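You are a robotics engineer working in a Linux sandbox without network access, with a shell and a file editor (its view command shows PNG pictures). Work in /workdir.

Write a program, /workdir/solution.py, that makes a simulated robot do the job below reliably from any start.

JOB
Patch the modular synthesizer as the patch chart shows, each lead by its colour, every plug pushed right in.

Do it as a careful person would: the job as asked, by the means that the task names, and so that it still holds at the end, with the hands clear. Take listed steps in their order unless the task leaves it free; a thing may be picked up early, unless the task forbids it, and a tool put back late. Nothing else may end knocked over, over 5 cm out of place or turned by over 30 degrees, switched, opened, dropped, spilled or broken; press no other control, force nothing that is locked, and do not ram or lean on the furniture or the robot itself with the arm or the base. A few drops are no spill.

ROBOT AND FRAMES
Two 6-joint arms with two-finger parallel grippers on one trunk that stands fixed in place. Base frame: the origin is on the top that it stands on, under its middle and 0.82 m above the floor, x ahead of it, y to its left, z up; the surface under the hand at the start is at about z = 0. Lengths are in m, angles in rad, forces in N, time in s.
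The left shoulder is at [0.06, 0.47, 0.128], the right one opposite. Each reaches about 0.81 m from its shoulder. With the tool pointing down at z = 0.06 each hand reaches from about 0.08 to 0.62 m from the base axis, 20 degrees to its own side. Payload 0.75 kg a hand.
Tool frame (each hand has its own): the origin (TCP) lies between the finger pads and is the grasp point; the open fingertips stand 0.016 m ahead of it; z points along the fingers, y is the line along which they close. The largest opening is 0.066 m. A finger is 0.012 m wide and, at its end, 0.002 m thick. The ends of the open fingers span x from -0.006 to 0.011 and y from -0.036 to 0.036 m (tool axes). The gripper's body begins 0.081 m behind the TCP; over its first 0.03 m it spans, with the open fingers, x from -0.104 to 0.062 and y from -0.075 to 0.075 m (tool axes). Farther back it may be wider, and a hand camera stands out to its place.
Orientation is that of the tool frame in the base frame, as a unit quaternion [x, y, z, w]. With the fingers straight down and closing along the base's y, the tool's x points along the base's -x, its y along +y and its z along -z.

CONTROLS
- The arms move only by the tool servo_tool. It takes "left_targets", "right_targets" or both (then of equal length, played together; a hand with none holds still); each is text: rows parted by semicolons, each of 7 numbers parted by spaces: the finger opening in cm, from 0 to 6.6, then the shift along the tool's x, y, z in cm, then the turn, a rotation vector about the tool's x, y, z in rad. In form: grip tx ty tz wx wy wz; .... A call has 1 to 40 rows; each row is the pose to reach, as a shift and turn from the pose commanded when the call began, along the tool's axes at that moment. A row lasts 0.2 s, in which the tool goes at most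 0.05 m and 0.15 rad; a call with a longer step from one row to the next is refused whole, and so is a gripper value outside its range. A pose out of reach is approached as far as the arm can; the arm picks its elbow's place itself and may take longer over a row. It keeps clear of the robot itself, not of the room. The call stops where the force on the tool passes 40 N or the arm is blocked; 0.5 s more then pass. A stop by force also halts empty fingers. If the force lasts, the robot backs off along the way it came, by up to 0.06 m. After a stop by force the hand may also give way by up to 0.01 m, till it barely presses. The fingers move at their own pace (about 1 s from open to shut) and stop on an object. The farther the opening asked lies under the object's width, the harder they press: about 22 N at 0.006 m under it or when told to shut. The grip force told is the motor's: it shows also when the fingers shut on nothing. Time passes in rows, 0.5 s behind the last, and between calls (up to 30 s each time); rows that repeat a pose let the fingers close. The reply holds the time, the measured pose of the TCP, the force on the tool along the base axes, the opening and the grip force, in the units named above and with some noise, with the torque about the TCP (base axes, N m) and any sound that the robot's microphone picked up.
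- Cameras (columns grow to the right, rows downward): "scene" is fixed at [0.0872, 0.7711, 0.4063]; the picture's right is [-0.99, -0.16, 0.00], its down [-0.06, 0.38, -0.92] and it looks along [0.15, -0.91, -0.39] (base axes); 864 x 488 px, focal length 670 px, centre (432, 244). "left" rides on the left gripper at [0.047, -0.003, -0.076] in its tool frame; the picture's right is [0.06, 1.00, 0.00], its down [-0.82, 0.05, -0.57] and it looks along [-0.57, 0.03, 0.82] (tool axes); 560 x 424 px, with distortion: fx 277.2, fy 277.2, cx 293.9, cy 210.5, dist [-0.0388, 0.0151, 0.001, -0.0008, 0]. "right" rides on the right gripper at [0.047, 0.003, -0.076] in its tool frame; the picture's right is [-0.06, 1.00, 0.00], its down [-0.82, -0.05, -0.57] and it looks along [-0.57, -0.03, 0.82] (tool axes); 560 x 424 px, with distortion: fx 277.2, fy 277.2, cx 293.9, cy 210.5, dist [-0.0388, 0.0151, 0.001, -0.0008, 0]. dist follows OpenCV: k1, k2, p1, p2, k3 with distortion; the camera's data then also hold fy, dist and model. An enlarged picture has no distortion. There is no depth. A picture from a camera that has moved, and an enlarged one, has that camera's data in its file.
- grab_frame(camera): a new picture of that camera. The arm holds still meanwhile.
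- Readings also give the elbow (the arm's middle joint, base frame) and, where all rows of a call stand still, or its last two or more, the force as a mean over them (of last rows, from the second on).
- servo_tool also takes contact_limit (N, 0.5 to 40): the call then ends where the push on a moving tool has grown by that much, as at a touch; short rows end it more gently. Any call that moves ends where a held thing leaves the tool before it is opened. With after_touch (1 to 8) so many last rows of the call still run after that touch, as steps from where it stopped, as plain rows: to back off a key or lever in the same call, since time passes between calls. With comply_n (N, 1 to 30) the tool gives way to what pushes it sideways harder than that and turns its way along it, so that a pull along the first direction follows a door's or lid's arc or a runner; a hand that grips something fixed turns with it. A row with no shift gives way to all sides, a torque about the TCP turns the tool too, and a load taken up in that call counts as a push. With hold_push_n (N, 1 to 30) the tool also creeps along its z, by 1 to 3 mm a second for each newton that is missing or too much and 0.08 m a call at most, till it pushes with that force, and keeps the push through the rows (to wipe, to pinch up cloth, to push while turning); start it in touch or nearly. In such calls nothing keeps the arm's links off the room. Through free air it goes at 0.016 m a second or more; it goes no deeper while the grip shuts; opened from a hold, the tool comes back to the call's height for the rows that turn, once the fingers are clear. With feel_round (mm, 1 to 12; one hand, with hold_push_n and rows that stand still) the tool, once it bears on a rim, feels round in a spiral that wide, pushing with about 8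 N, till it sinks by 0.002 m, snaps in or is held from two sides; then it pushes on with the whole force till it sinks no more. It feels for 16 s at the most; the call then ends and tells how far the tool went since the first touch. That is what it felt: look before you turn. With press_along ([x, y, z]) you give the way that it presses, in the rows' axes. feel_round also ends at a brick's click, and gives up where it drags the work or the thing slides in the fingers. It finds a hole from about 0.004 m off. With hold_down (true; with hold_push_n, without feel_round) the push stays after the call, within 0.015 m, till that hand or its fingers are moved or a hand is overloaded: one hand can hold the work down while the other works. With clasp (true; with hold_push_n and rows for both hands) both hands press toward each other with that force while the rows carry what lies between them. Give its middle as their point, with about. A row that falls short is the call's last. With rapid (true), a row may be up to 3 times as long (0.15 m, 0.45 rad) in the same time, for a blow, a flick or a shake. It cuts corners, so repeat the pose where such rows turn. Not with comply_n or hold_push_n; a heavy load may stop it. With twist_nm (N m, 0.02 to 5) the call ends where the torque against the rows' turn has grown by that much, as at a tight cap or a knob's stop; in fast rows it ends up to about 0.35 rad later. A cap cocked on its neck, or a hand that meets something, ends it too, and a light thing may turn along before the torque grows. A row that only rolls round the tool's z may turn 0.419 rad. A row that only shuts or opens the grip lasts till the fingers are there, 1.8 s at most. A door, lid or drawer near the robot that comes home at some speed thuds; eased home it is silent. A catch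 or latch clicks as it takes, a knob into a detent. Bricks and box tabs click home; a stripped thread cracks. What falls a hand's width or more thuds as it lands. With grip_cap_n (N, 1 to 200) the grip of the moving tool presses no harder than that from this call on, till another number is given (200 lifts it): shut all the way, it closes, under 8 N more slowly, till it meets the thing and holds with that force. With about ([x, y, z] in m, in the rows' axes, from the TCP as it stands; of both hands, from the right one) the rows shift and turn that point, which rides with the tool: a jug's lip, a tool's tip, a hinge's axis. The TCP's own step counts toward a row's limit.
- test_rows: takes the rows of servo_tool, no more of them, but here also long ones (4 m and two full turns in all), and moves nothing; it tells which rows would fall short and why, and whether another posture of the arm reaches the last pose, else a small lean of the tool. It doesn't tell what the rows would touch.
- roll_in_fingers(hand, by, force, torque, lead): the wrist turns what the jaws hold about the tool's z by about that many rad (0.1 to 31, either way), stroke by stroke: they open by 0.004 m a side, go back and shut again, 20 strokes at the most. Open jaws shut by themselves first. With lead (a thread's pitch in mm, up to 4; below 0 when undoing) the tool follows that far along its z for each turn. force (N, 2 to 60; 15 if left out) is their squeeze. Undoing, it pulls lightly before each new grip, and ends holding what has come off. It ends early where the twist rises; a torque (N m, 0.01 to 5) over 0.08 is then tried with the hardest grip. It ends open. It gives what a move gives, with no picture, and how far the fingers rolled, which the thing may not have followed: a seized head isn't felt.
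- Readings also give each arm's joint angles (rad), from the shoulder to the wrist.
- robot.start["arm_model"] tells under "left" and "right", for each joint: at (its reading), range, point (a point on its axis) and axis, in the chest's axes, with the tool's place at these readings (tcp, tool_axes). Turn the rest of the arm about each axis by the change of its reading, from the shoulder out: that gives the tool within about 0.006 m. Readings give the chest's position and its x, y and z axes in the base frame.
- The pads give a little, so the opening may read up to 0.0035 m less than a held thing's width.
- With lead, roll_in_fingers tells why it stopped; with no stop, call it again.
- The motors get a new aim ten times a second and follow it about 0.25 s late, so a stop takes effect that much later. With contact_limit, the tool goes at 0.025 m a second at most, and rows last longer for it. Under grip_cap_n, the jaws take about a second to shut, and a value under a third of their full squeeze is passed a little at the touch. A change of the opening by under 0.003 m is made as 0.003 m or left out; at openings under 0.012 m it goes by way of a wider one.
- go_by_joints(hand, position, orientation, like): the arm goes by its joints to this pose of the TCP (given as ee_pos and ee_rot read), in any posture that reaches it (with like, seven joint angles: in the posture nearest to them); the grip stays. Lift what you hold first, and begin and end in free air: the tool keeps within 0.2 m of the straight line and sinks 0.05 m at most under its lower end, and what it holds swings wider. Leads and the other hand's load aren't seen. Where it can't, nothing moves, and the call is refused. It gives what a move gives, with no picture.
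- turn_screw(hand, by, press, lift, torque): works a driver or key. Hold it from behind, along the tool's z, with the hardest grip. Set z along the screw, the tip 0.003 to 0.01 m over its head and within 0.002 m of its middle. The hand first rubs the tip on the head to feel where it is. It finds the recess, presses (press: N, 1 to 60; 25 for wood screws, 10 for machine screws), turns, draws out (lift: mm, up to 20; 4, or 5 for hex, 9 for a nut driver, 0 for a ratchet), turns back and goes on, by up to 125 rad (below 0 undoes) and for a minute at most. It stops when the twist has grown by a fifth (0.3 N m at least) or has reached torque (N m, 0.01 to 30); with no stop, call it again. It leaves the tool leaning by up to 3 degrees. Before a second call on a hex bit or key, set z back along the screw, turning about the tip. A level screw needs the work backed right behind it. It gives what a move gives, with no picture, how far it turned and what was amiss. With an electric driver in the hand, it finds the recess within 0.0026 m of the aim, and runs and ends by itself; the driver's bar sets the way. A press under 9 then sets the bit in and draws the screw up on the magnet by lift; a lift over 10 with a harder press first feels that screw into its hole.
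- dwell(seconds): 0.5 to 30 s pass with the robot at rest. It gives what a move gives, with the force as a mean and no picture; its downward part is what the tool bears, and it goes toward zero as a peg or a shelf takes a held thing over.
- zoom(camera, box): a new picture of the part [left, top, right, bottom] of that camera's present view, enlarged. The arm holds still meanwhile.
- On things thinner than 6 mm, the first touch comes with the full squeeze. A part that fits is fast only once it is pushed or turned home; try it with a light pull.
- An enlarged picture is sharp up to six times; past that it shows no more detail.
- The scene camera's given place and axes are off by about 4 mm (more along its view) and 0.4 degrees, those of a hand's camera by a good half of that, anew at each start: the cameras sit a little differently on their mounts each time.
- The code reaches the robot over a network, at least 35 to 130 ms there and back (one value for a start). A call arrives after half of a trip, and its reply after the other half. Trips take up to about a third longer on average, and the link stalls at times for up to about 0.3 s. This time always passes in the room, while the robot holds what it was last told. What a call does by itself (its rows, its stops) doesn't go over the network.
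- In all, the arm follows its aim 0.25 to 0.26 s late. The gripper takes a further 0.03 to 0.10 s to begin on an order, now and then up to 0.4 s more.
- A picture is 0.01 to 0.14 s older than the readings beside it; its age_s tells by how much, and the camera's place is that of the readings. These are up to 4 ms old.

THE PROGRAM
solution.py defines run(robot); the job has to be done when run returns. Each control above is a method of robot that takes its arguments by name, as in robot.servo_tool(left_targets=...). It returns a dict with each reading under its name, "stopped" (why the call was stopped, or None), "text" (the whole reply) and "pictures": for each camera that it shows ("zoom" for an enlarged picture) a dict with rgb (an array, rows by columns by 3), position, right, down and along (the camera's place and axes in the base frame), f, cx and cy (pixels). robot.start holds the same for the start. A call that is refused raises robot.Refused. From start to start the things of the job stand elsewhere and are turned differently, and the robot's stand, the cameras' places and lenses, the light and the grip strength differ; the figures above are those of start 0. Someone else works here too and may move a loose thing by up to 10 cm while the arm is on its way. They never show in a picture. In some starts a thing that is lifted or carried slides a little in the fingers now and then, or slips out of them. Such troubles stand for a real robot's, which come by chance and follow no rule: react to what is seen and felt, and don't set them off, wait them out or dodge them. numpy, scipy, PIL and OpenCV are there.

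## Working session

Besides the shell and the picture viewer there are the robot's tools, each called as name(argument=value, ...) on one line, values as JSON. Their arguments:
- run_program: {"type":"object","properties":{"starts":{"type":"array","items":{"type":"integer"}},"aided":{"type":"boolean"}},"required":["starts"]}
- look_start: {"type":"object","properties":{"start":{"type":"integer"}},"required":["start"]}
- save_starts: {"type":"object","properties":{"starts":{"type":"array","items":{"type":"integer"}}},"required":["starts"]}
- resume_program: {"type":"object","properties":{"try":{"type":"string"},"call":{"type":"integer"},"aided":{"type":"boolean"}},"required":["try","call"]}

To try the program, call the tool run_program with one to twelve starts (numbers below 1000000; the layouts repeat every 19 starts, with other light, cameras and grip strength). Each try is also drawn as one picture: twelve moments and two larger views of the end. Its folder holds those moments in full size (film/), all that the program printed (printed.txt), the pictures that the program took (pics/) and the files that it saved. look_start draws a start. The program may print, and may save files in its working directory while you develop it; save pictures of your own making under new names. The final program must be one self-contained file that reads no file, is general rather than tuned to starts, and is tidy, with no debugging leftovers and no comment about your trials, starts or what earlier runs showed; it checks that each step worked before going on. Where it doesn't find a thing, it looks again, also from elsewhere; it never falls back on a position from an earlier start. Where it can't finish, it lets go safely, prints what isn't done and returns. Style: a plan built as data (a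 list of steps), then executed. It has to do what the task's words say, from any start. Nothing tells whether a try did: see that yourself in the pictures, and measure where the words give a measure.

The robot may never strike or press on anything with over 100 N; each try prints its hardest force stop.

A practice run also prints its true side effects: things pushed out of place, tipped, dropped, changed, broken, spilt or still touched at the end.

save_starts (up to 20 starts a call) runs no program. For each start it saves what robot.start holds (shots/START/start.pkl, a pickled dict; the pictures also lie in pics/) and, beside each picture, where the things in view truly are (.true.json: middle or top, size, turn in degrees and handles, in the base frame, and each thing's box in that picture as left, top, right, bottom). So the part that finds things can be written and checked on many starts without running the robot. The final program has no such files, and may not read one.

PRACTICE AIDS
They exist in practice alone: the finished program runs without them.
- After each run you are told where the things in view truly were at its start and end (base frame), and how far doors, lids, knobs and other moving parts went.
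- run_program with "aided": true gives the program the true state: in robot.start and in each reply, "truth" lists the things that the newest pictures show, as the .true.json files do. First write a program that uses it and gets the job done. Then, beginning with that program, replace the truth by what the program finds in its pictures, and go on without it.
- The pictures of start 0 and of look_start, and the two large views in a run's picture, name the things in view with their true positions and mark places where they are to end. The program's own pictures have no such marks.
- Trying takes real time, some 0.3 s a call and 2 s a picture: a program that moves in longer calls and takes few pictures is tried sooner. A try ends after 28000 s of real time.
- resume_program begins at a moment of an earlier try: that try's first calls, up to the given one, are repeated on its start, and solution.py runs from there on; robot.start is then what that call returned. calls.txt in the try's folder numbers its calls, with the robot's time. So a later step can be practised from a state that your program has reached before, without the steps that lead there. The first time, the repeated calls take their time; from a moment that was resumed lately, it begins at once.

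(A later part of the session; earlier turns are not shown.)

```bash
cd /workdir; cat src/b_panel.py src/e_chart.py; cat dev/wrap.py dev/lib.py dev/build.sh dev/sv.py
```

```text
# ---------------------------------------------------------------- the panel

def finger_outlines(view, tcp, axes, opening, place=None, camera_axes=None):
    """The convex outlines, in pixels, of a hand's two fingers."""
    shape = np.array([[0.008, 0, 0.017], [-0.007, 0, 0.017], [0.008, 0.003, 0.017], [0.021, 0.0, -0.05],
                      [-0.02, 0, -0.06], [0.021, 0.036, -0.036], [0.02, 0.04, -0.06], [-0.02, 0.04, -0.06]])
    return [cv2.convexHull(view.project(tcp + ((shape + [0, opening / 2, 0]) * [1, side, 1]) @ axes.T,
                                        place, camera_axes).astype(np.float32)) for side in (1, -1)]


def behind_fingers(outlines, pixels, margin=0.0):
    return np.array([any(cv2.pointPolygonTest(o, (float(u), float(v)), True) > -margin for o in outlines)
                     for u, v in pixels])


def find_grid(points, is_basis):
    """Number points that form a grid of six columns and three rows: {(column, row): index}.

    `is_basis` tells whether two steps may be those to the next column and the next row.  The
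    points found must span the whole grid, so that their numbering is beyond doubt.
    """
    best = {}
    for i, seed in enumerate(points):
        if i in best.values():
            continue
        near = np.argsort(norm(points - seed))[1:9]
        for j, k in itertools.permutations(near, 2):
            if not is_basis(points[j] - seed, points[k] - seed):
                continue
            found = grow_grid(points, {(0, 0): i, (1, 0): j, (0, 1): k})
            for c0, r0 in itertools.product(range(-5, 1), range(-2, 1)):
                window = {(c - c0, r - r0): n for (c, r), n in found.items() if (c - c0, r - r0) in JACKS}
                rows = np.bincount([r for _, r in window], minlength=3)
                if len(window) > len(best) and rows.min() >= 2 and len({c for c, _ in window}) == 6:
                    best = window
    return best


def grow_grid(points, found):
    while True:
        nodes, places = np.array(list(found), float), points[list(found.values())]
        mapping = None
        if len(found) >= 8 and np.sum(np.unique(nodes[:, 1], return_counts=True)[1] >= 3) >= 2:
            mapping = cv2.findHomography(nodes, places)[0]
        if mapping is None:
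            mapping = np.vstack([np.linalg.lstsq(np.c_[nodes, np.ones(len(nodes))], places, rcond=None)[0].T, [0, 0, 1]])
        count = len(found)
        for node in {(c + a, r + b) for c, r in found for a in (-1, 0, 1) for b in (-1, 0, 1)} - set(found):
            here, below = cv2.perspectiveTransform(np.array([[node, (node[0], node[1] + 1)]], float), mapping)[0]
            n = int(np.argmin(norm(points - here)))
            if norm(points[n] - here) < 0.14 * norm(below - here) and n not in found.values():
                found[node] = n
        if len(found) == count or len(found) > 30:
            return found


def ring_middles(view, raster, step):
    """The points of a level raster at which the picture shows a jack's grey ring."""
    grey = cv2.GaussianBlur(view.sample(view.grey(), raster), (0, 0), 0.0005 / step)

    def shifted(radius, angle):
        shift = np.c_[np.eye(2), radius / step * np.array([np.cos(angle), np.sin(angle)])]
        return cv2.warpAffine(grey, shift, grey.shape[::-1])

    contrasts = []
    for angle in np.arange(16) * np.pi / 8:
        outside = shifted(1.27 * RING_RADIUS, angle)
        contrasts.append((outside - shifted(0.73 * RING_RADIUS, angle)) / (outside + 20))
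    score = np.sort(contrasts, 0)[:3].mean(0)
    return raster[(score == ndimage.maximum_filter(score, int(0.012 / step))) & (score > 0.08)]


def measure_ring(view, grey, middle, reach=0.0018):
    """The pixel of the middle of the ring that lies near `middle`; None if no ring is seen there."""
    angles = np.arange(32) * np.pi / 16
    ways = np.c_[np.cos(angles), np.sin(angles), np.zeros(32)]
    basis = np.c_[ways[:, :2], np.ones(32)]
    for reach in (reach, 0.0016, 0.0014):
        radii = RING_RADIUS + np.linspace(-reach, reach, 37)
        profile = view.sample(grey, middle + radii[None, :, None] * ways[:, None])
        rise = np.maximum(np.gradient(ndimage.gaussian_filter1d(profile, 2, axis=1), axis=1), 0) ** 2
        edge = (rise * radii).sum(1) / (rise.sum(1) + 1e-9)
        ratio = profile[:, -5:].mean(1) / (profile[:, :5].mean(1) + 1)
        plausible = (ratio > 1.1) & (ratio < 2.6)
        if plausible.sum() < 14:
            return None
        fit, weight = np.array([0, 0, RING_RADIUS]), plausible.astype(float)
        for scale in (0.0006, 0.0003, 0.00015, 0.00015):
            fit = np.linalg.lstsq(basis * weight[:, None], edge * weight, rcond=None)[0]
            weight = plausible / (1 + ((edge - basis @ fit) / scale) ** 2)
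        middle = middle + [fit[0], fit[1], 0.0]
    if (weight > 0.4).sum() < 16 or abs(fit[2] - RING_RADIUS) > 0.0005:
        return None
    return view.project(middle)


def resect(view, points, pixels, spread):
    """Set a view's camera so that it shows `points` at `pixels`; returns the misses in pixels."""
    place, axes = view.place, view.axes
    spread, x, weight = np.repeat(spread, 3), np.zeros(6), np.ones(len(points))

    def misses(x):
        return view.project(points, place + x[:3], turn(x[3:]) @ axes) - pixels

    for scale in (3.0, 1.0, 0.4, 0.4):
        x, info = gauss_newton(lambda x: np.r_[(misses(x) * weight[:, None]).ravel() / 0.1, x / spread],
                               x, np.full(6, 1e-6), 2)
        weight = 1 / np.sqrt(1 + (norm(misses(x)) / (scale * view.focal[0] / 280)) ** 2)
    view.place, view.axes = place + x[:3], turn(x[3:]) @ axes
    view.info = info - np.diag(spread ** -2.0)
    return norm(misses(x))


class Panel:
    """Where the synthesizer stands."""

    def __init__(self, x, y, yaw):
        self.stand = np.array([x, y, yaw])
        self.centre, self.axes = np.array([x, y, PANEL_Z]), turn([0, 0, yaw])

    def world(self, local):
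        return self.centre + local @ self.axes.T

    def local(self, points):
        return (points - self.centre) @ self.axes

    def jack(self, key):
        return self.world(JACKS[key])

    def rings(self, view, reach=0.0018):
        """The jacks whose rings a view shows about where they should be, with their pixels."""
        grey = view.grey()
        seen = {key: measure_ring(view, grey, self.jack(key), reach) for key in JACKS
                if view.shows(view.project(self.jack(key)), 3)}
        return {key: pixel for key, pixel in seen.items() if pixel is not None}

    def fix_view(self, view, rings, spread):
        return resect(view, np.array([self.jack(k) for k in rings]), np.array(list(rings.values())), spread)


def panel_through(keys, places):
    """The panel that has these jacks at these places."""
    local = np.array([JACKS[key] for key in keys])
    a, b = local - local.mean(0), places - places.mean(0)
    yaw = np.arctan2(np.cross(a, b)[:, 2].sum(), (a * b).sum())
    return Panel(*(places.mean(0) - spin(UP, yaw) @ local.mean(0))[:2], yaw)


def spot_panel(view):
    """Search a view for the grid of jacks: the panel as this view places it, and the rings' pixels."""
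    step = 0.0009
    middle = view.on_level(view.size * [0.5, 0.3], PANEL_Z)[0]
    places = ring_middles(view, level_map(middle, np.eye(3), (0.22, 0.32), step), step)

    def is_basis(a, b):
        return (0.037 < norm(a) < 0.061 and 0.58 < norm(b) / norm(a) < 0.85 and unit(a)[1] < -0.7
                and unit(b)[0] < -0.7 and abs(unit(a) @ unit(b)) < 0.3)

    found = find_grid(places[:, :2], is_basis) if len(places) >= 9 else {}
    if len(found) < 9:
        return None, {}
    places = places[list(found.values())]
    return panel_through(found, places), dict(zip(found, view.project(places)))


def guess_panel(view, panel):
    """About where a calibrated view shows the white face of the panel, which may have been moved."""
    step = 0.002
    local = level_map(np.zeros(3), np.eye(3), HALF_CASE + 0.01, step)
    pattern = np.where(np.all(np.abs(local[..., :2]) < HALF_CASE - [0, 0.01], axis=-1), 1.0, -2.0)
    shade = (view.rgb / view.white).min(2)
    whiteness = np.clip(5 * (shade / np.percentile(shade, 97) - 0.6), -1, 1).astype(np.float32)
    for outline_ in finger_outlines(view, view.tcp, view.tool_axes, view.opening):
        cv2.fillConvexPoly(whiteness, outline_.astype(np.int32), 0.0)
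    guesses = []
    for yaw in panel.stand[2] + np.radians(np.arange(-24, 25, 2)):
        raster = level_map(panel.centre, spin(UP, yaw), HALF_CASE + 0.13, step)
        match = cv2.matchTemplate(view.sample(whiteness, raster), pattern.astype(np.float32), cv2.TM_CCORR)
        _, score, _, (j, i) = cv2.minMaxLoc(match)
        guesses.append((score, Panel(*raster[i + pattern.shape[0] // 2, j + pattern.shape[1] // 2, :2], yaw)))
    return max(guesses, key=lambda guess: guess[0])[1]


def refine_panel(view, guess):
    """The panel by the rings that a calibrated view shows near a guess; None if there are too few."""
    seen = ring_middles(view, level_map(guess.centre, guess.axes, HALF_CASE + 0.02, 0.0009), 0.0009)
    pairs, best = [(key, place) for key in JACKS for place in seen if norm(place - guess.jack(key)) < 0.011], {}
    for pair in itertools.combinations(pairs, 2):
        trial = panel_through([key for key, _ in pair], np.array([place for _, place in pair]))
        best = max(best, {key: place for key, place in pairs if norm(place - trial.jack(key)) < 0.0015}, key=len)
    rings = panel_through(best, np.array(list(best.values()))).rings(view) if len(best) >= 2 else {}
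    return panel_through(rings, view.on_level(list(rings.values()), PANEL_Z)) if len(rings) >= 3 else None


def sharpen(view, panel, rings):
    """Set a view's camera by the rings it shows; tells whether they fit well."""
    for _ in range(2):
        panel.fix_view(view, rings, (0.1, 0.3))
        rings = panel.rings(view)
        if len(rings) < 9:
            return False
    return np.median(panel.fix_view(view, rings, (0.1, 0.3))) < 0.25


class Calibration:
    """Fits the errors of both arms and the panel's place to all sightings of the panel."""
    NOISE = np.array([0.0003] * 3 + [0.0008] * 3)

    def __init__(self, hands):
        self.hands, self.sightings, self.panel = hands, [], None
        self.whites = {name: [] for name in hands}

    def add(self, view):
        panel, rings = spot_panel(view)
        if panel is None or not sharpen(view, self.panel or panel, rings):
            return False
        self.panel = self.panel or panel
        beside = view.sample(view.rgb.astype(np.float32), self.panel.world(GRID[:, None] + 0.013 * np.array([Y, -Y])))
        self.whites[view.hand.name].append(np.median(beside.reshape(-1, 3), 0))
        view.hand.white = np.median(self.whites[view.hand.name], 0)
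        to_panel = np.kron(np.eye(2), self.panel.axes)
        doubt = np.linalg.inv(to_panel.T @ view.info @ to_panel) + np.diag(self.NOISE ** 2)
        self.sightings.append((view, self.panel.local(view.place), self.panel.axes.T @ view.axes,
                               np.linalg.cholesky(np.linalg.inv(doubt)).T))
        self.solve()
        return True

    def misses(self, x, sightings):
        panel, errors = Panel(*x[-3:]), dict(zip(HANDS, np.split(x[:-3], 2)))
        out = []
        for view, place, axes, weight in sightings:
            p, rot = view.hand.chain.true_camera(view.joints, view.told_place, view.told_axes, errors[view.hand.name])
            out.append(weight @ np.r_[panel.local(p) - place, turn_of(panel.axes.T @ rot @ axes.T)])
        return np.array(out)

    def solve(self):
        x = np.concatenate([self.hands[h].chain.errors for h in HANDS] + [self.panel.stand])
        spread = np.tile(Chain.SPREAD, 2)
        x, _ = gauss_newton(lambda x: np.r_[self.misses(x, self.sightings).ravel(), x[:-3] / spread],
                            x, np.full(len(x), 1e-5), 2)
        for name, errors in zip(HANDS, np.split(x[:-3], 2)):
            self.hands[name].chain.errors = errors
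        self.panel = Panel(*x[-3:])
        self.worst = norm(self.misses(x, self.sightings))

    def viewpoints(self, hand, count):
        """Varied poses from which a hand sees the whole grid, each telling the most that is new."""
        rng, n, options = np.random.default_rng(0), 2500, []
        side = np.sign(hand.chain.shoulder[1])
        rot = tool_axes(np.pi + side * rng.uniform(-1.3, 1.9, n), rng.uniform(-0.7, 0.7, n), rng.uniform(-0.6, 0.6, n))
        aim = self.panel.world(GRID.mean(0) + rng.uniform(-0.03, 0.03, (n, 3)) * [1, 1, 0])
        p = aim - rot @ unit([-0.2, 0, 1]) * rng.uniform(0.19, 0.36, (n, 1)) - rot @ hand.mount[0]
        q = hand.chain.true_joints(p, rot)
        fit = ((hand.chain.room(q) > 0.15) & (np.abs(q[:, 3]) < 1.7) & (p[:, 2] > 0.16) & (p[:, 0] > 0.14)
               & (p[:, 0] < self.panel.centre[0] + 0.07) & (norm(p[:, :2]) > 0.21))
        for i in np.flatnonzero(fit):
            camera = hand.camera_at(p[i], rot[i])
            pixels = hand.lens.project(self.panel.world(GRID), *camera)
            hidden = behind_fingers(finger_outlines(hand.lens, p[i], rot[i], 0.066, *camera), pixels, 8)
            if np.sum(hand.lens.shows(pixels, 15) & ~hidden) >= 17 and len(options) < 80:
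                options.append((q[i], self.sensitivity(hand, q[i])))
        info, chosen = np.diag(Chain.SPREAD ** -2.0), []
        while options and len(chosen) < count:
            gains = [np.linalg.slogdet(info + jac.T @ jac)[1] for _, jac in options]
            q, jac = options.pop(int(np.argmax(gains)))
            info += jac.T @ jac
            chosen.append(q)
        return sorted(chosen, key=lambda q: q[5])

    def sensitivity(self, hand, q):
        p, rot = hand.chain.read_pose(q)
        told = p + rot @ hand.mount[0], rot @ hand.mount[1]
        moved = [hand.chain.true_camera(q, *told, 1e-4 * d) for d in np.eye(len(Chain.SPREAD))]
        return np.array([np.r_[a - told[0], turn_of(b @ told[1].T)] / self.NOISE for a, b in moved]).T / 1e-4


# ---------------------------------------------------------------- the chart

HUES = {"red": 0, "orange": 25, "yellow": 52, "green": 130, "cyan": 185, "blue": 225, "purple": 280, "pink": 330}


def name_of(colour):
    return min(HUES, key=lambda name: abs(wrap(np.angle(colour) - np.radians(HUES[name]))))


def chart_discs(view):
    """The pixels of the discs that stand for the jacks on the chart: {jack: pixel}."""
    paper = cv2.GaussianBlur((view.rgb / view.white).min(2).astype(np.float32), (0, 0), 0.8)

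    def around(radius):
        shifts = radius * np.exp(1j * np.arange(16) * np.pi / 8)
        return np.array([cv2.warpAffine(paper, np.array([[1, 0, s.real], [0, 1, s.imag]]), paper.shape[::-1])
                         for s in shifts])

    score = np.max([1 - around(0.55 * r).max(0) / (np.sort(around(1.5 * r), 0)[4] + 0.05) for r in (3.5, 4.5, 6, 8)], 0)
    score = cv2.GaussianBlur(score, (0, 0), 1.0)
    pixels = np.argwhere((score == ndimage.maximum_filter(score, 11)) & (score > 0.3))[:, ::-1].astype(float)
    right, down = view.axes[:, :2].T @ -Y, view.axes[:, :2].T @ -unit([0.5, 0, 1])

    def is_basis(a, b):
        return 20 < norm(a) < 90 and 0.4 < norm(b) / norm(a) < 1 and min(unit(a) @ unit(right), unit(b) @ unit(down)) > 0.8

    found = find_grid(pixels, is_basis) if len(pixels) >= 16 else {}
    if len(found) < len(JACKS):
        return {}
    nodes = np.array(list(found), float)
    mapping = cv2.findHomography(nodes, pixels[list(found.values())])[0]
    return dict(zip(found, cv2.perspectiveTransform(nodes[None], mapping)[0]))


def read_patch(view, discs):
    """The leads that the chart shows, as (colour, jack, jack); None if its discs don't pair up."""
    smooth = cv2.GaussianBlur(view.rgb.astype(np.float32), (0, 0), 1.0)
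    colours = {jack: chroma(smooth[round(v), round(u)], view.white) for jack, (u, v) in discs.items()}
    jacks = sorted(jack for jack in colours if abs(colours[jack]) > 0.3)
    partner = {a: min((b for b in jacks if b != a), key=lambda b: abs(np.angle(colours[a] / colours[b])), default=None)
               for a in jacks}
    if not jacks or any(partner.get(b) != a or abs(np.angle(colours[a] / colours[b])) > 0.2 for a, b in partner.items()):
        return None
    return [((colours[a] + colours[b]) / 2, a, b) for a, b in partner.items() if a < b]


def meeting_point(places, rays):
    """The point nearest to some lines."""
    across = np.eye(3) - rays[:, :, None] * rays[:, None]
    return np.linalg.solve(across.sum(0), apply(across, places).sum(0))


def chart_corners(readings):
    """The corners of a box round the chart, from its discs as seen in several views."""
    places = np.array([view.place for view, _ in readings])
    discs = np.array([meeting_point(places, np.array([view.rays([pixels[jack]])[0] for view, pixels in readings]))
                      for jack in JACKS])
    across, down, _ = np.linalg.lstsq(np.c_[np.array(list(JACKS)), np.ones(len(JACKS))], discs, rcond=None)[0]
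    back = unit(np.cross(across, down))
    return discs.mean(0) + box((-3.8, 3.8), (-4.2, 5.0), (-0.003, 0.08)) @ np.array([across, down, back])


import pickle, sys, time, os, traceback
np.set_printoptions(precision=3, suppress=True, linewidth=200)
_log=None; _n=[0,0]; _job=[None]; _print=say
def log(*w):
    global _log
    if _log is None: _log=open('log.txt','w')
    j=_job[0]; print((' '.join(map(str,(f"[{_n[0]} {j.link.state['t']:.0f}s]" if j else '',*w)))).replace('np.float64','').replace('array','').replace('np.','').replace('([','[').replace('])',']').replace('  ',' ').replace(' ,',',').replace(', ',','),file=_log,flush=True)
def say(*w):
    log('SAY',*w); _print(*w)
def dump(name,view,png=False):
    d={k:v for k,v in view.__dict__.items() if k not in('hand','chroma')}; d['handname']=view.hand.name if hasattr(view,'hand') else 'scene'
    d['rgb']=cv2.imencode('.jpg',view.rgb[:,:,::-1],[cv2.IMWRITE_JPEG_QUALITY,97,cv2.IMWRITE_JPEG_SAMPLING_FACTOR,0x111111])[1]
    pickle.dump(d,open(name+'.pkl','wb'))
def mm(x): return np.round(np.asarray(x)*1000,1)
def desc(h): return f"{mm(h[0])}{np.round(np.degrees([np.arctan2(h[1][0],h[1][2]),h[1][1]]))}"
_call=Link.call
def call(self,control,**a):
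    r=_call(self,control,**a); _n[0]+=1
    ex=[l for l in r['text'].split('\n') if not l.startswith(('t:','left_','right_','chest','left joints','right joints'))]
    if r.get('stopped') or (control=='servo_tool' and any(k in r['text'] for k in('out of reach','thud','click','sound'))): log('REPLY',r.get('stopped'),ex)
    return r
Link.call=call
_look=Hand.look
def look(self,*a):
    v=_look(self,*a); _n[1]+=1; v.n=_n[1]; dump(f'v{v.n:03d}',v); return v
Hand.look=look
def scene(job,tag):
    if not SCENE: return
    sc=View(job.scene0); u=np.clip(sc.project(job.panel.centre+[0,0,.05]),[230,130],[864-230,488-130])
    v=job.link.call('zoom',camera='scene',box=[int(x) for x in (u[0]-230,u[1]-130,u[0]+230,u[1]+130)])['pictures']['zoom']
    cv2.imwrite(f's{_n[0]:04d}_{tag}.jpg',v['rgb'][:,:,::-1])
_measure=measure_plug
def measure_plug(views,colour,guess):
    p=_measure(views,colour,guess)
    q=None if p is None else fit_plug(views,colour,p,(.001,.02),.001)[1]
    log('  measure',[v.n for v in views],None if p is None else (mm(p[0]),np.round(p[1],2),'d',mm(p[0]-guess[0]),np.round(q,2)))
    for v in views: v.fit=p if p is not None else guess; v.colour=colour; v.guess=guess; dump(f'v{v.n:03d}',v)
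    return p
_search=search_plugs
def search_plugs(views,colour,near,within,*a):
    r=_search(views,colour,near,within,*a); im=[likeness(v,colour) for v in views]
    log('  search',name_of(colour),[v.n for v in views],[(mm(p[0]).round().tolist(),np.round(p[1],1).tolist(),round(float(plug_scores(views,im,middle_of(p)[None],p[1][None])[0]),2)) for p in r]); return r
def traced(name,after=None,shot=False):
    f=getattr(Job,name)
    def g(self,*a,**k):
        if not after: log(name,*[getattr(x,'name',x) for x in a if isinstance(x,(Hand,Lead)) or (isinstance(x,tuple) and isinstance(x[0],int))])
        r=f(self,*a,**k)
        if after: log('  '+name,after(self,a,r))
        if shot: scene(self,name)
        return r
    setattr(Job,name,g)
for _m in('calibrate','read_chart','survey','find_panel','locate','press_again','lay_down','recover','plug_in'): traced(_m)
for _m in('pick_up','hand_over','set_plug'): traced(_m,shot=True)
traced('close_on',lambda s,a,r:(a[0].name,desc(a[1]),'w',a[0].read('width'),'at',mm(a[0].pose()[0]),'z',np.round(a[0].pose()[1][:,2],2),'err',mm(a[0].pose()[0]-a[2][0])))
traced('fit_held',lambda s,a,r:(a[0].name,desc(a[0].hold)))
_sink=Hand.sink
def sink(self,depth,tip):
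    f=lambda:(lambda a,b:mm(a+b@tip))(*self.pose()); a=f(); _sink(self,depth,tip); log('  sink',a,f())
Hand.sink=sink
_pg=Room.plan_grasp
def pg(self,hand,plug,c):
    g=_pg(self,hand,plug,c); log('  grasp',hand.name,g and (round(g.cost,1),desc(g.hold),g.opening,g.setter.name),{k:round(v,1) for k,v in c.items()}); return g
Room.plan_grasp=pg
traced('enter',lambda s,a,r:(r,mm(s.height(*a)),a[0].read('contact_force'),'x',np.round(a[2][:,0],2)))
traced('push',lambda s,a,r:(mm(s.height(*a[:3])),a[0].read('contact_force')))
traced('jack_views',lambda s,a,r:mm(r[1]-s.panel.jack(a[1])))
traced('check_panel',lambda s,a,r:(r,mm(s.panel.stand)))
def save(job,k):
    link=job.link; robot=link.robot; link.robot=None; st=link.state; link.state={k:v for k,v in st.items() if k!='pictures'}
    pickle.dump(({k:v for k,v in job.__dict__.items() if k not in('hands','link','room','leads','plugged','panel')}|{'panel':job.panel.stand},
        [{k:v for k,v in h.__dict__.items() if k not in('link','other','chain','lens')}|{'errors':h.chain.errors} for h in job.hands],
        [l.__dict__ for l in job.leads],{j:l.name for j,l in job.plugged.items()},_n,getattr(job,'order',None)),open(f'state{k:02d}.pkl','wb'))
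    link.robot=robot; link.state=st; log('STATE',k,'call',_n[0])
def load(robot,f):
    d,hs,ls,pl,n,_=pickle.load(open(f,'rb')); start=dict(robot.start); start['pictures']=d['start0']['pictures']; start['arm_model']=d['start0']['arm_model']
    class R: pass
    r=R(); r.start=d['start0']; job=Job(r); job.link.robot=robot; job.link.state=robot.start; job.__dict__.update(d); job.panel=Panel(*job.panel)
    for h,x in zip(job.hands,hs): h.chain.errors=x.pop('errors'); h.__dict__.update(x)
    job.leads=[Lead(l['colour'],*l['jacks']) for l in ls]
    for a,l in zip(job.leads,ls): a.__dict__.update(l)
    job.plugged={j:[l for l in job.leads if l.name==n_][0] for j,n_ in pl.items()}; _n[:]=n; job.refurnish(); return job
def run(robot):
    try:
        if RESUME:
            job=_job[0]=load(robot,RESUME); k=int(RESUME[-6:-4])
        else:
            job=_job[0]=Job(robot); job.start0=robot.start; job.scene0=robot.start['pictures']['scene']
            execute(job,[("calibrate",),("read_chart",),("survey",)]); k=0
            job.order=[(a[1].name,a[2]) for a in job.patch_steps()]
            log('panel',job.panel.stand,'white',[h.white for h in job.hands],'chart',job.chart[[0,2,4,6]].tolist()); log([(l.name,np.round(abs(l.colour),2),l.place) for l in job.leads]); log(job.order); save(job,0)
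        for name,jack in job.order[k:k+STEPS]:
            lead=[l for l in job.leads if l.name==name][0]
            try: job.plug_in(lead,jack)
            except Trouble as t: say('GAVE UP',t)
            k+=1; save(job,k)
        if k==12: job.withdraw()
    except Exception:
        log(traceback.format_exc()); print(traceback.format_exc()[-600:])
import glob,os
for _f in sorted(glob.glob('/workdir/src/*.py')): exec(open(_f).read().replace('__name__','"x"'))
exec(open('/workdir/dev/pre.py').read())
say=print
def lastrun(): return sorted(glob.glob('/workdir/runs/0*'))[-1]
def rect(v,o,ea,eb,ra,rb,step,tick):
    a=np.arange(ra[0],ra[1],step); b=np.arange(rb[0],rb[1],step)
    im=v.sample(v.rgb,o+a[None,:,None]*ea+b[:,None,None]*eb)[:,:,::-1].copy()
    im=(255*(im/255.)**.6).astype(np.uint8); ov=im.copy()
    for k in range(int(np.ceil(ra[0]/tick)),int(ra[1]/tick)+1):
        x=int(round((k*tick-ra[0])/step)); cv2.line(ov,(x,0),(x,len(b)),(0,255,255) if k==0 else (255,255,0),1); cv2.putText(im,f'{k*tick*1000:.0f}',(x+1,12),0,.35,(0,0,255),1)
    for k in range(int(np.ceil(rb[0]/tick)),int(rb[1]/tick)+1):
        y=int(round((k*tick-rb[0])/step)); cv2.line(ov,(0,y),(len(a),y),(0,255,255) if k==0 else (255,255,0),1); cv2.putText(im,f'{k*tick*1000:.0f}',(1,y-1),0,.35,(0,0,255),1)
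    return cv2.addWeighted(im,.75,ov,.25,0)
def tile(ims,cols,name='/workdir/tmp/m.png'):
    h=max(i.shape[0] for i in ims); w=max(i.shape[1] for i in ims)
    ims=[np.pad(i,((0,h-i.shape[0]+2),(0,w-i.shape[1]+2),(0,0))) for i in ims]
    ims+=[np.zeros_like(ims[0])]*(-len(ims)%cols)
    cv2.imwrite(name,np.vstack([np.hstack(ims[i:i+cols]) for i in range(0,len(ims),cols)]))
def draw_plug(v,plug,im=None,col=(0,255,255)):
    im=(255*(v.rgb[:,:,::-1]/255.)**.7).astype(np.uint8) if im is None else im
    pts,w=outline(plug,v.place); seen=in_sight(v,pts)
    for u,s in zip(v.project(pts),seen): cv2.circle(im,tuple((u*16).astype(int)),20,col if s else (0,0,255),-1,cv2.LINE_AA,4)
    a,b=v.project(np.array([plug[0],plug[0]+PIN*plug[1]])); cv2.line(im,tuple((a*16).astype(int)),tuple((b*16).astype(int)),(0,255,0),1,cv2.LINE_AA,4)
    return im
def white_of(v,P):
    px=[v.sample(v.rgb.astype(np.float32),(P.jack(k)+np.array([[[0,.012,0],[0,-.012,0]]])))[0] for k in P.rings(v)]
    return np.median(np.vstack(px),0)

def undump(name):
    v=View.__new__(View); v.__dict__.update(pickle.load(open(name,'rb')))
    if v.rgb.ndim<3: v.rgb=cv2.imdecode(v.rgb,1)[:,:,::-1].copy()
    return v
def V(run,n): return undump(glob.glob(f'/workdir/runs/{run}*/v{n:03d}.pkl')[0])
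def offline(run,k):
    src=''.join(open(f).read() for f in sorted(glob.glob('/workdir/src/*.py')))
    d,hs,ls,pl,n,_=pickle.load(open(glob.glob(f'/workdir/runs/{run}*/state{k:02d}.pkl')[0],'rb'))
    class R: pass
    r=R(); r.start=d['start0']; job=Job(r); job.__dict__.update(d); job.panel=Panel(*job.panel)
    for h,x in zip(job.hands,hs): h.chain.errors=x.pop('errors'); h.__dict__.update(x)
    job.leads=[Lead(l['colour'],*l['jacks']) for l in ls]
    for a,l in zip(job.leads,ls): a.__dict__.update(l)
    job.plugged={j:[l for l in job.leads if l.name==n_][0] for j,n_ in pl.items()}; job.refurnish(); return job
#!/bin/bash
# usage: build.sh STEPS [RESUME] 
cd /workdir; (cat src/*.py dev/wrap.py; echo "STEPS=${1:-12}; RESUME='${2}'; SCENE=${SCENE:-1}") > solution.py; python3 -m pyflakes solution.py 2>/dev/null | head; python3 -c "import ast;ast.parse(open('solution.py').read())"
exec(open('/workdir/dev/lib.py').read())
run=sys.argv[1]; cols=int(sys.argv[2]); w=int(sys.argv[3]); ims=[]
for a in sys.argv[4:]:
    if a[0]=='s':
        for f in sorted(glob.glob(f'/workdir/runs/{run}*/{a}*.jpg')):
            im=cv2.imread(f); im=(255*(im/255.)**.75).astype(np.uint8); im=cv2.resize(im,(w,im.shape[0]*w//im.shape[1]),interpolation=cv2.INTER_AREA); cv2.putText(im,os.path.basename(f)[:-4],(3,14),0,.5,(255,255,255),1); ims.append(im)
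        continue
    lo,_,hi=a.partition('-')
    for n in range(int(lo),int(hi or lo)+1):
        v=V(run,n); im=draw_plug(v,v.fit) if getattr(v,'fit',None) is not None else (255*(v.rgb[:,:,::-1]/255.)**.75).astype(np.uint8)
        im=cv2.resize(im,(w,im.shape[0]*w//im.shape[1]),interpolation=cv2.INTER_AREA); cv2.putText(im,f'{n} {v.handname}',(3,14),0,.5,(255,255,255),1); ims.append(im)
tile(ims,cols)
```

```bash
cd /workdir; python3 dev/sv.py 022 3 560 218-223; ls runs/021_start2 | grep -v '^v' | head -80 | tr '\n' ' '; nproc; free -g
```

```text
calls.txt film film.png log.txt pics printed.txt s0094_pick_up.jpg s0116_hand_over.jpg s0148_set_plug.jpg s0173_pick_up.jpg s0194_hand_over.jpg s0313_pick_up.jpg s0333_hand_over.jpg s0365_set_plug.jpg s0391_pick_up.jpg s0411_hand_over.jpg s0440_set_plug.jpg s0466_pick_up.jpg s0486_hand_over.jpg s0521_set_plug.jpg s0543_pick_up.jpg s0563_hand_over.jpg s0622_set_plug.jpg s0648_pick_up.jpg s0669_hand_over.jpg s0702_set_plug.jpg s0726_pick_up.jpg s0743_hand_over.jpg s0777_set_plug.jpg s0800_pick_up.jpg s0830_hand_over.jpg s0851_hand_over.jpg s0901_set_plug.jpg s0927_pick_up.jpg s0972_hand_over.jpg s1006_set_plug.jpg s1052_pick_up.jpg s1074_hand_over.jpg s1204_set_plug.jpg s1226_pick_up.jpg s1302_pick_up.jpg s1322_hand_over.jpg s1511_pick_up.jpg s1531_hand_over.jpg s1549_hand_over.jpg s1647_set_plug.jpg solution.py state00.pkl state01.pkl state02.pkl state03.pkl state04.pkl state05.pkl state06.pkl state07.pkl state08.pkl state09.pkl state10.pkl state11.pkl state12.pkl 2
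               total        used        free      shared  buff/cache   available
Mem:               3           0           3           0           0           3
Swap:              0           0           0
```

View /workdir/tmp/m.png

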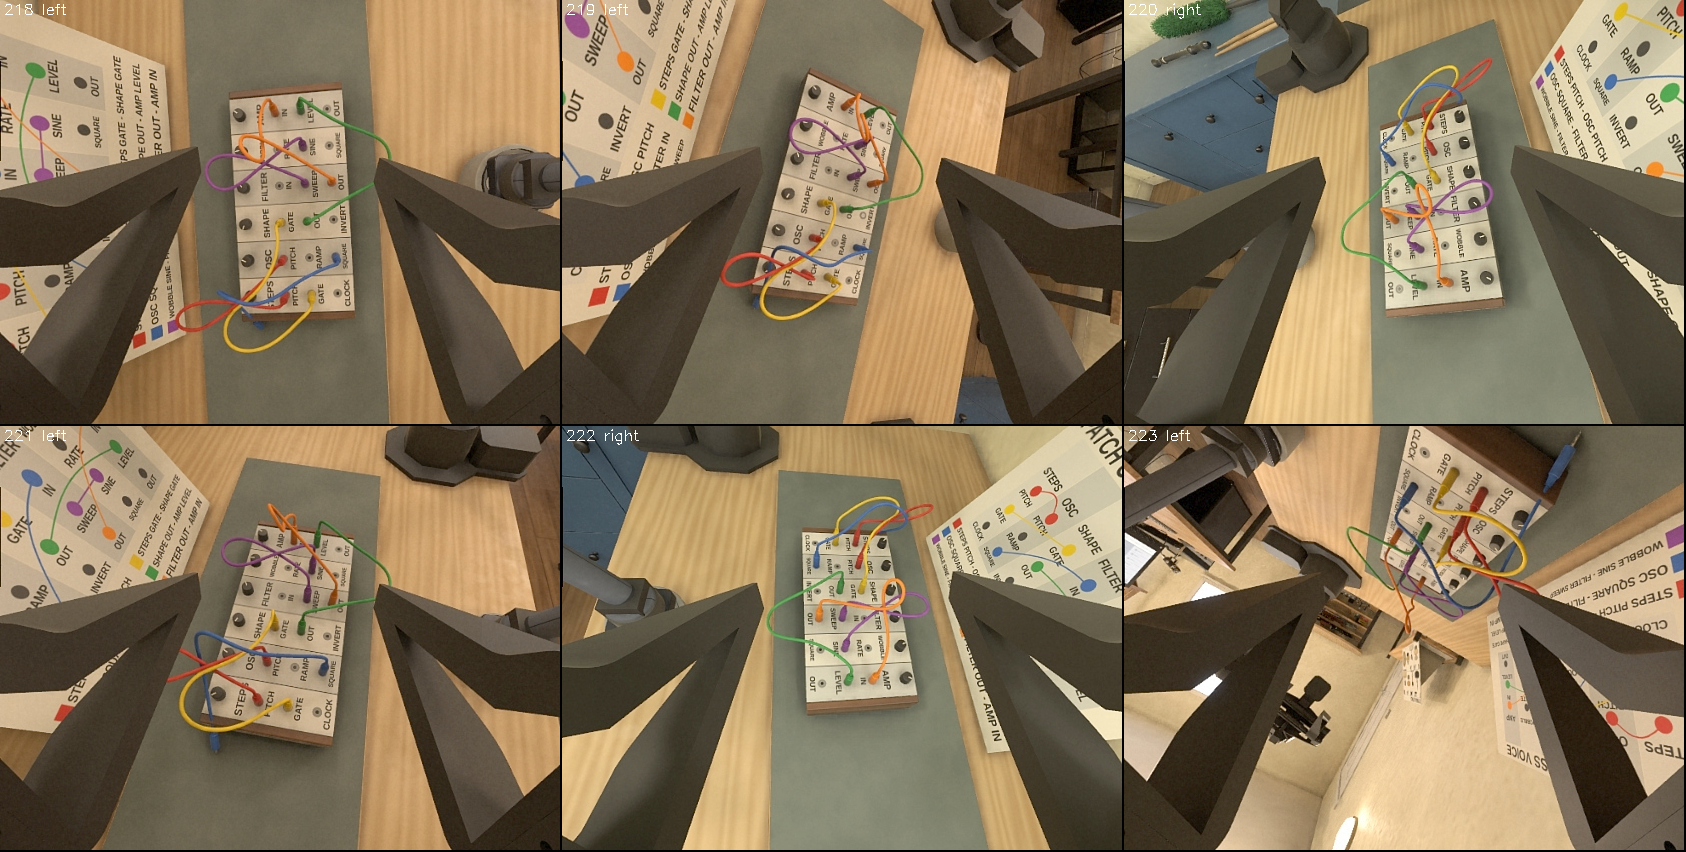

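View /workdir/start0/pics/000_scene.png

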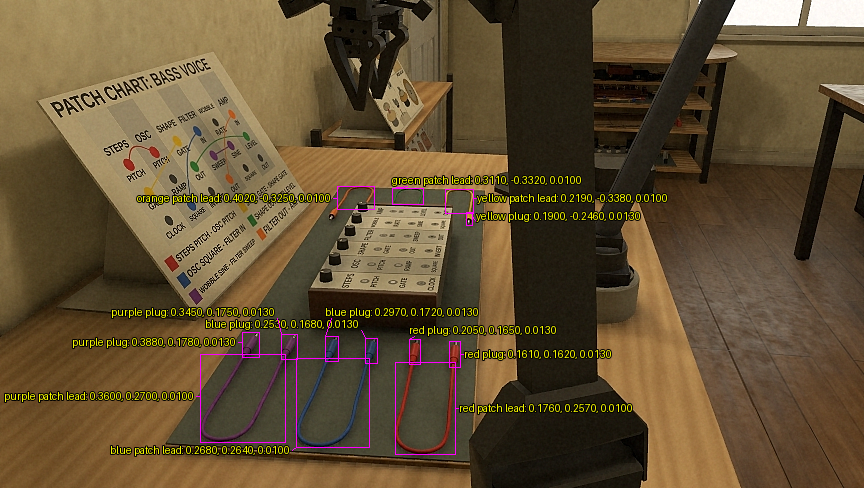

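```bash
cd /workdir; cat dev/an11.py dev/an12.py dev/ed.py dev/pre.py | head -90; grep -n "enter\|SAY" runs/021_start2/log.txt | cut -c1-170 | head -60
```

```text
exec(open('/workdir/dev/lib.py').read())
import re,time
ims=[]; seen=0
for run in ('021_start2','021_start0','021_start5'):
    job=offline(run,1); last=None; c=0
    for l in open(f'/workdir/runs/{run}/log.txt'):
        m=re.search(r'measure \[(\d+),(\d+)\]',l)
        if m: last=[int(m[1]),int(m[2])]
        if 'plug_in' in l or 'set_plug' in l: c=0
        if ' enter (' in l:
            c+=1
            if c>1 and 'False' in l: continue
            vs=[V(run,n) for n in last]; t=time.time(); p,sure,b,q=measure_pin(vs,vs[0].colour,vs[0].fit); o=vs[0].fit
            d=(p[0]+PIN*p[1]-o[0]-PIN*o[1])*1e3
            print(run[-1],last,'T' if 'True' in l else 'f',d.round(1),sure,b.round(1),q.round(1))
            if 'False' in l or norm(d[:2])>1.2:
              for v,n in zip(vs,last):
                s,a=p; c0=v.project(s+a*0.006); z=0.028*v.focal[0]/norm(s-v.place)/230
                M=np.array([[z,0,c0[0]-115*z],[0,z,c0[1]-115*z]]); im=cv2.warpAffine(v.rgb[:,:,::-1],M,(230,230),flags=cv2.INTER_CUBIC|cv2.WARP_INVERSE_MAP)
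                for pt in np.vstack([outline(p,v.place)[0],pin_outline(p,v.place)[0]]): cv2.circle(im,tuple((((v.project(pt)-c0)/z+115)*16).astype(int)),10,(0,255,0),-1,cv2.LINE_AA,4)
                cv2.putText(im,f'{run[-1]} {n} {sure}',(2,12),0,.4,(255,255,255)); ims.append(im)
print(time.time()-t); tile(ims,8)
exec(open('/workdir/dev/lib.py').read())
job=offline('021_start2',11); g=job.hands[0]
for behind,targets in ((ON_PIN,[(UPRIGHT,ON_BARREL),(0.62,ON_BARREL),(np.pi/2,ON_BARREL),(-np.pi/2,ON_BARREL)]),(ON_BARREL,[(np.pi/2,ON_PIN),(-np.pi/2,ON_PIN),(-2.1,ON_PIN),(1.05,ON_PIN),(-1.05,ON_PIN)])):
  for sl in (-135,-120,-105,-90,-75,-60,-45,0,25,45,60,75,90,105):
    g.hold=hold_at(np.radians(sl),behind); g.opening=lambda b=behind:0.002 if b<0 else 0.009
    row=[]
    for t in targets:
        w=job.room.meetings(g,[(hold_at(*t),0.0)]); row.append(f"{len(w):2d}/{min([x[2] for x in w],default=9):.1f}")
    print(behind,sl,row)
A,B,C,D,E_,F,G=['/workdir/src/'+n for n in ('a_base.py','b_panel.py','c_solids.py','d_plug.py','e_chart.py','f_room.py','g_job.py')]
W='/workdir/dev/wrap.py'
def sub(f,a,b):
    s=open(f).read(); assert s.count(a)==1,(f,a,s.count(a)); open(f,'w').write(s.replace(a,b))
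def cut(f,a,b,new):
    """replace from the start of a up to the start of b"""
    s=open(f).read(); assert s.count(a)==1,(f,a,s.count(a)); i=s.index(a); j=s.index(b,i+1) if b else len(s); open(f,'w').write(s[:i]+new+s[j:])


import pickle, sys, time, os
np.set_printoptions(precision=4, suppress=True, linewidth=170)
_log=None
def say(*w):
    global _log
    if _log is None: _log=open('log.txt','w')
    print(*w,file=_log,flush=True)
def dump(name,view):
    d={k:v for k,v in view.__dict__.items() if k!='hand'}; d['handname']=view.hand.name if hasattr(view,'hand') else 'scene'
    if hasattr(view,'hand'): d['errors']=view.hand.chain.errors.copy()
    pickle.dump(d,open(name+'.pkl','wb')); cv2.imwrite(name+'.png',view.rgb[:,:,::-1])
def undump(name):
    v=View.__new__(View); v.__dict__.update(pickle.load(open(name,'rb'))); return v
def scene(link,name,point=None,w=100):
    sc=View(link.robot.start['pictures']['scene']) if not hasattr(link,'sc') else link.sc
    if point is None: v=View(link.call('grab_frame',camera='scene')['pictures']['scene'])
    else:
        u=np.clip(sc.project(np.array(point)),[w,w*.56],[864-w,488-w*.56]); v=View(link.call('zoom',camera='scene',box=[int(x) for x in (u[0]-w,u[1]-w*.56,u[0]+w,u[1]+w*.56)])['pictures']['zoom'])
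    dump(name,v); return v
42:[133 199s]  enter (True,(6.1),[0.5,2.2,4.6],'x',[-0.63,-0.63,-0.45])
70:[212 304s]  enter (True,(10.5),[-1.5,-2.3,1.0],'x',[ 0.,-0.87,-0.49])
84:[236 326s] SAY purple lead,jack (4,1): the purple plug is not seen to be home in jack (4,1); trying again
129:[351 469s]  enter (True,(3.7),[0.7,-5.0,13.0],'x',[-0.58,0.69,-0.44])
158:[427 571s]  enter (True,(5.4),[0.1,-0.5,5.9],'x',[-0.45,0.78,-0.43])
188:[507 673s]  enter (True,(3.7),[0.9,3.3,10.8],'x',[-0.3,-0.82,-0.49])
216:[580 773s]  enter (False,(12.9),[1.9,0.8,13.7],'x',[-0.08,-0.89,-0.45])
222:[594 792s]  enter (False,(12.7),[-0.2,1.0,11.0],'x',[-0.08,-0.88,-0.48])
228:[608 810s]  enter (True,(10.1),[1.1,3.0,5.3],'x',[-0.07,-0.84,-0.54])
259:[688 922s]  enter (True,(5.8),[-2.5,3.5,3.9],'x',[ 0.86,0.23,-0.46])
289:[762 1010s]  enter (True,(6.2),[1.5,-2.2,6.1],'x',[-0.57,0.68,-0.45])
311:[808 1063s] SAY green lead,jack (5,1): the plug has shifted in the fingers; trying again
326:[865 1155s] SAY green lead,jack (5,1): the green plug can't be made out in the right hand; trying again
336:[886 1184s]  enter (True,(7.7),[1.5,0.7,6.5],'x',[-0.86,-0.31,-0.41])
357:[936 1252s] SAY green lead,jack (2,1): the plug has shifted in the fingers; trying again
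362:[948 1270s] SAY green lead,jack (2,1): the plug has shifted in the fingers; trying again
375:[992 1334s]  enter (True,(5.7),[0.2,-2.0,5.0],'x',[-0.53,0.75,-0.4 ])
393:[1029 1382s] SAY blue lead,jack (1,2): the left hand has no plug in its fingers; trying again
416:[1090 1465s]  enter (False,(13.1),[3.5,4.6,14.4],'x',[ 0.45,-0.77,-0.46])
422:[1099 1474s]  enter (False,(12.8),[0.8,-0.3,11.7],'x',[ 0.45,-0.78,-0.43])
428:[1110 1489s]  enter (False,(11.7),[1.9,5.0,11.9],'x',[ 0.44,-0.75,-0.5 ])
434:[1119 1498s]  enter (False,(12.5),[0.3,0.5,15.6],'x',[ 0.42,-0.72,-0.55])
435:[1120 1500s] SAY blue lead,jack (1,2): the pin doesn't find jack (1,2); trying again
444:[1139 1526s]  enter (False,(13.6),[-0.2,-1.0,12.0],'x',[ 0.41,-0.72,-0.56])
450:[1150 1538s]  enter (False,(12.6),[-0.1,-3.9,13.0],'x',[ 0.41,-0.7,-0.59])
456:[1158 1547s]  enter (False,(13.3),[2.0,-0.2,13.5],'x',[ 0.41,-0.7,-0.59])
462:[1170 1562s]  enter (False,(13.4),[-1.0,-1.5,10.2],'x',[ 0.4,-0.68,-0.61])
463:[1171 1563s] SAY blue lead,jack (1,2): the pin doesn't find jack (1,2); trying again
472:[1190 1587s]  enter (True,(5.5),[-0.5,0.4,6.3],'x',[-0.28,-0.76,-0.59])
493:[1244 1667s] SAY blue lead,jack (3,0): the right hand has no plug in its fingers; trying again
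498:[1258 1689s] SAY blue lead,jack (3,0): the plug has shifted in the fingers; trying again
503:[1272 1719s] SAY blue lead,jack (3,0): the plug has shifted in the fingers; trying again
526:[1339 1814s]  enter (False,(12.6),[-0.4,-2.8,10.8],'x',[ 0.51,-0.72,-0.47])
533:[1354 1837s]  enter (False,(13.4),[-0.5,-1.0,10.8],'x',[ 0.5,-0.7,-0.51])
539:[1371 1857s]  enter (False,(12.7),[0.4,-2.0,12.2],'x',[ 0.5,-0.7,-0.51])
546:[1381 1868s]  enter (False,(13.1),[-3.5,-3.7,13.1],'x',[ 0.48,-0.68,-0.55])
547:[1382 1869s] SAY blue lead,jack (3,0): the pin doesn't find jack (3,0); trying again
556:[1400 1892s]  enter (False,(13.2),[3.5,0.1,13.9],'x',[ 0.54,-0.63,-0.56])
562:[1410 1903s]  enter (False,(12.6),[-0.2,-1.7,14.0],'x',[ 0.54,-0.63,-0.55])
568:[1422 1917s]  enter (False,(12.8),[-1.6,-1.2,12.7],'x',[ 0.54,-0.63,-0.55])
574:[1432 1928s]  enter (False,(12.4),[2.7,-1.1,14.4],'x',[ 0.54,-0.62,-0.57])
575:[1433 1929s] SAY blue lead,jack (3,0): the pin doesn't find jack (3,0); trying again
584:[1448 1946s]  enter (False,(12.8),[-1.8,-1.8,9.1],'x',[ 0.51,-0.6,-0.61])
590:[1461 1962s]  enter (False,(13.2),[-0.7,-2.5,13.5],'x',[ 0.52,-0.61,-0.6 ])
596:[1470 1972s]  enter (False,(12.6),[-1.4,-3.3,12.9],'x',[ 0.51,-0.6,-0.61])
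602:[1479 1981s]  enter (False,(12.9),[2.3,-2.6,16.3],'x',[ 0.5,-0.59,-0.63])
603:[1480 1982s] SAY blue lead,jack (3,0): the pin doesn't find jack (3,0); trying again
633:[1584 2130s]  enter (False,(13.0),[-0.7,-3.9,12.2],'x',[ 0.81,-0.37,-0.45])
639:[1593 2138s]  enter (False,(12.1),[-0.4,-3.8,11.6],'x',[ 0.81,-0.37,-0.45])
645:[1605 2151s]  enter (False,(13.2),[0.7,-2.8,15.2],'x',[ 0.81,-0.36,-0.46])
651:[1616 2163s]  enter (False,(13.4),[2.7,-0.5,17.4],'x',[ 0.81,-0.36,-0.46])
652:[1617 2164s] SAY blue lead,jack (3,0): the pin doesn't find jack (3,0); trying again
661:[1633 2182s]  enter (True,(5.2),[-3.3,-5.6,5.5],'x',[ 0.81,-0.38,-0.44])
```

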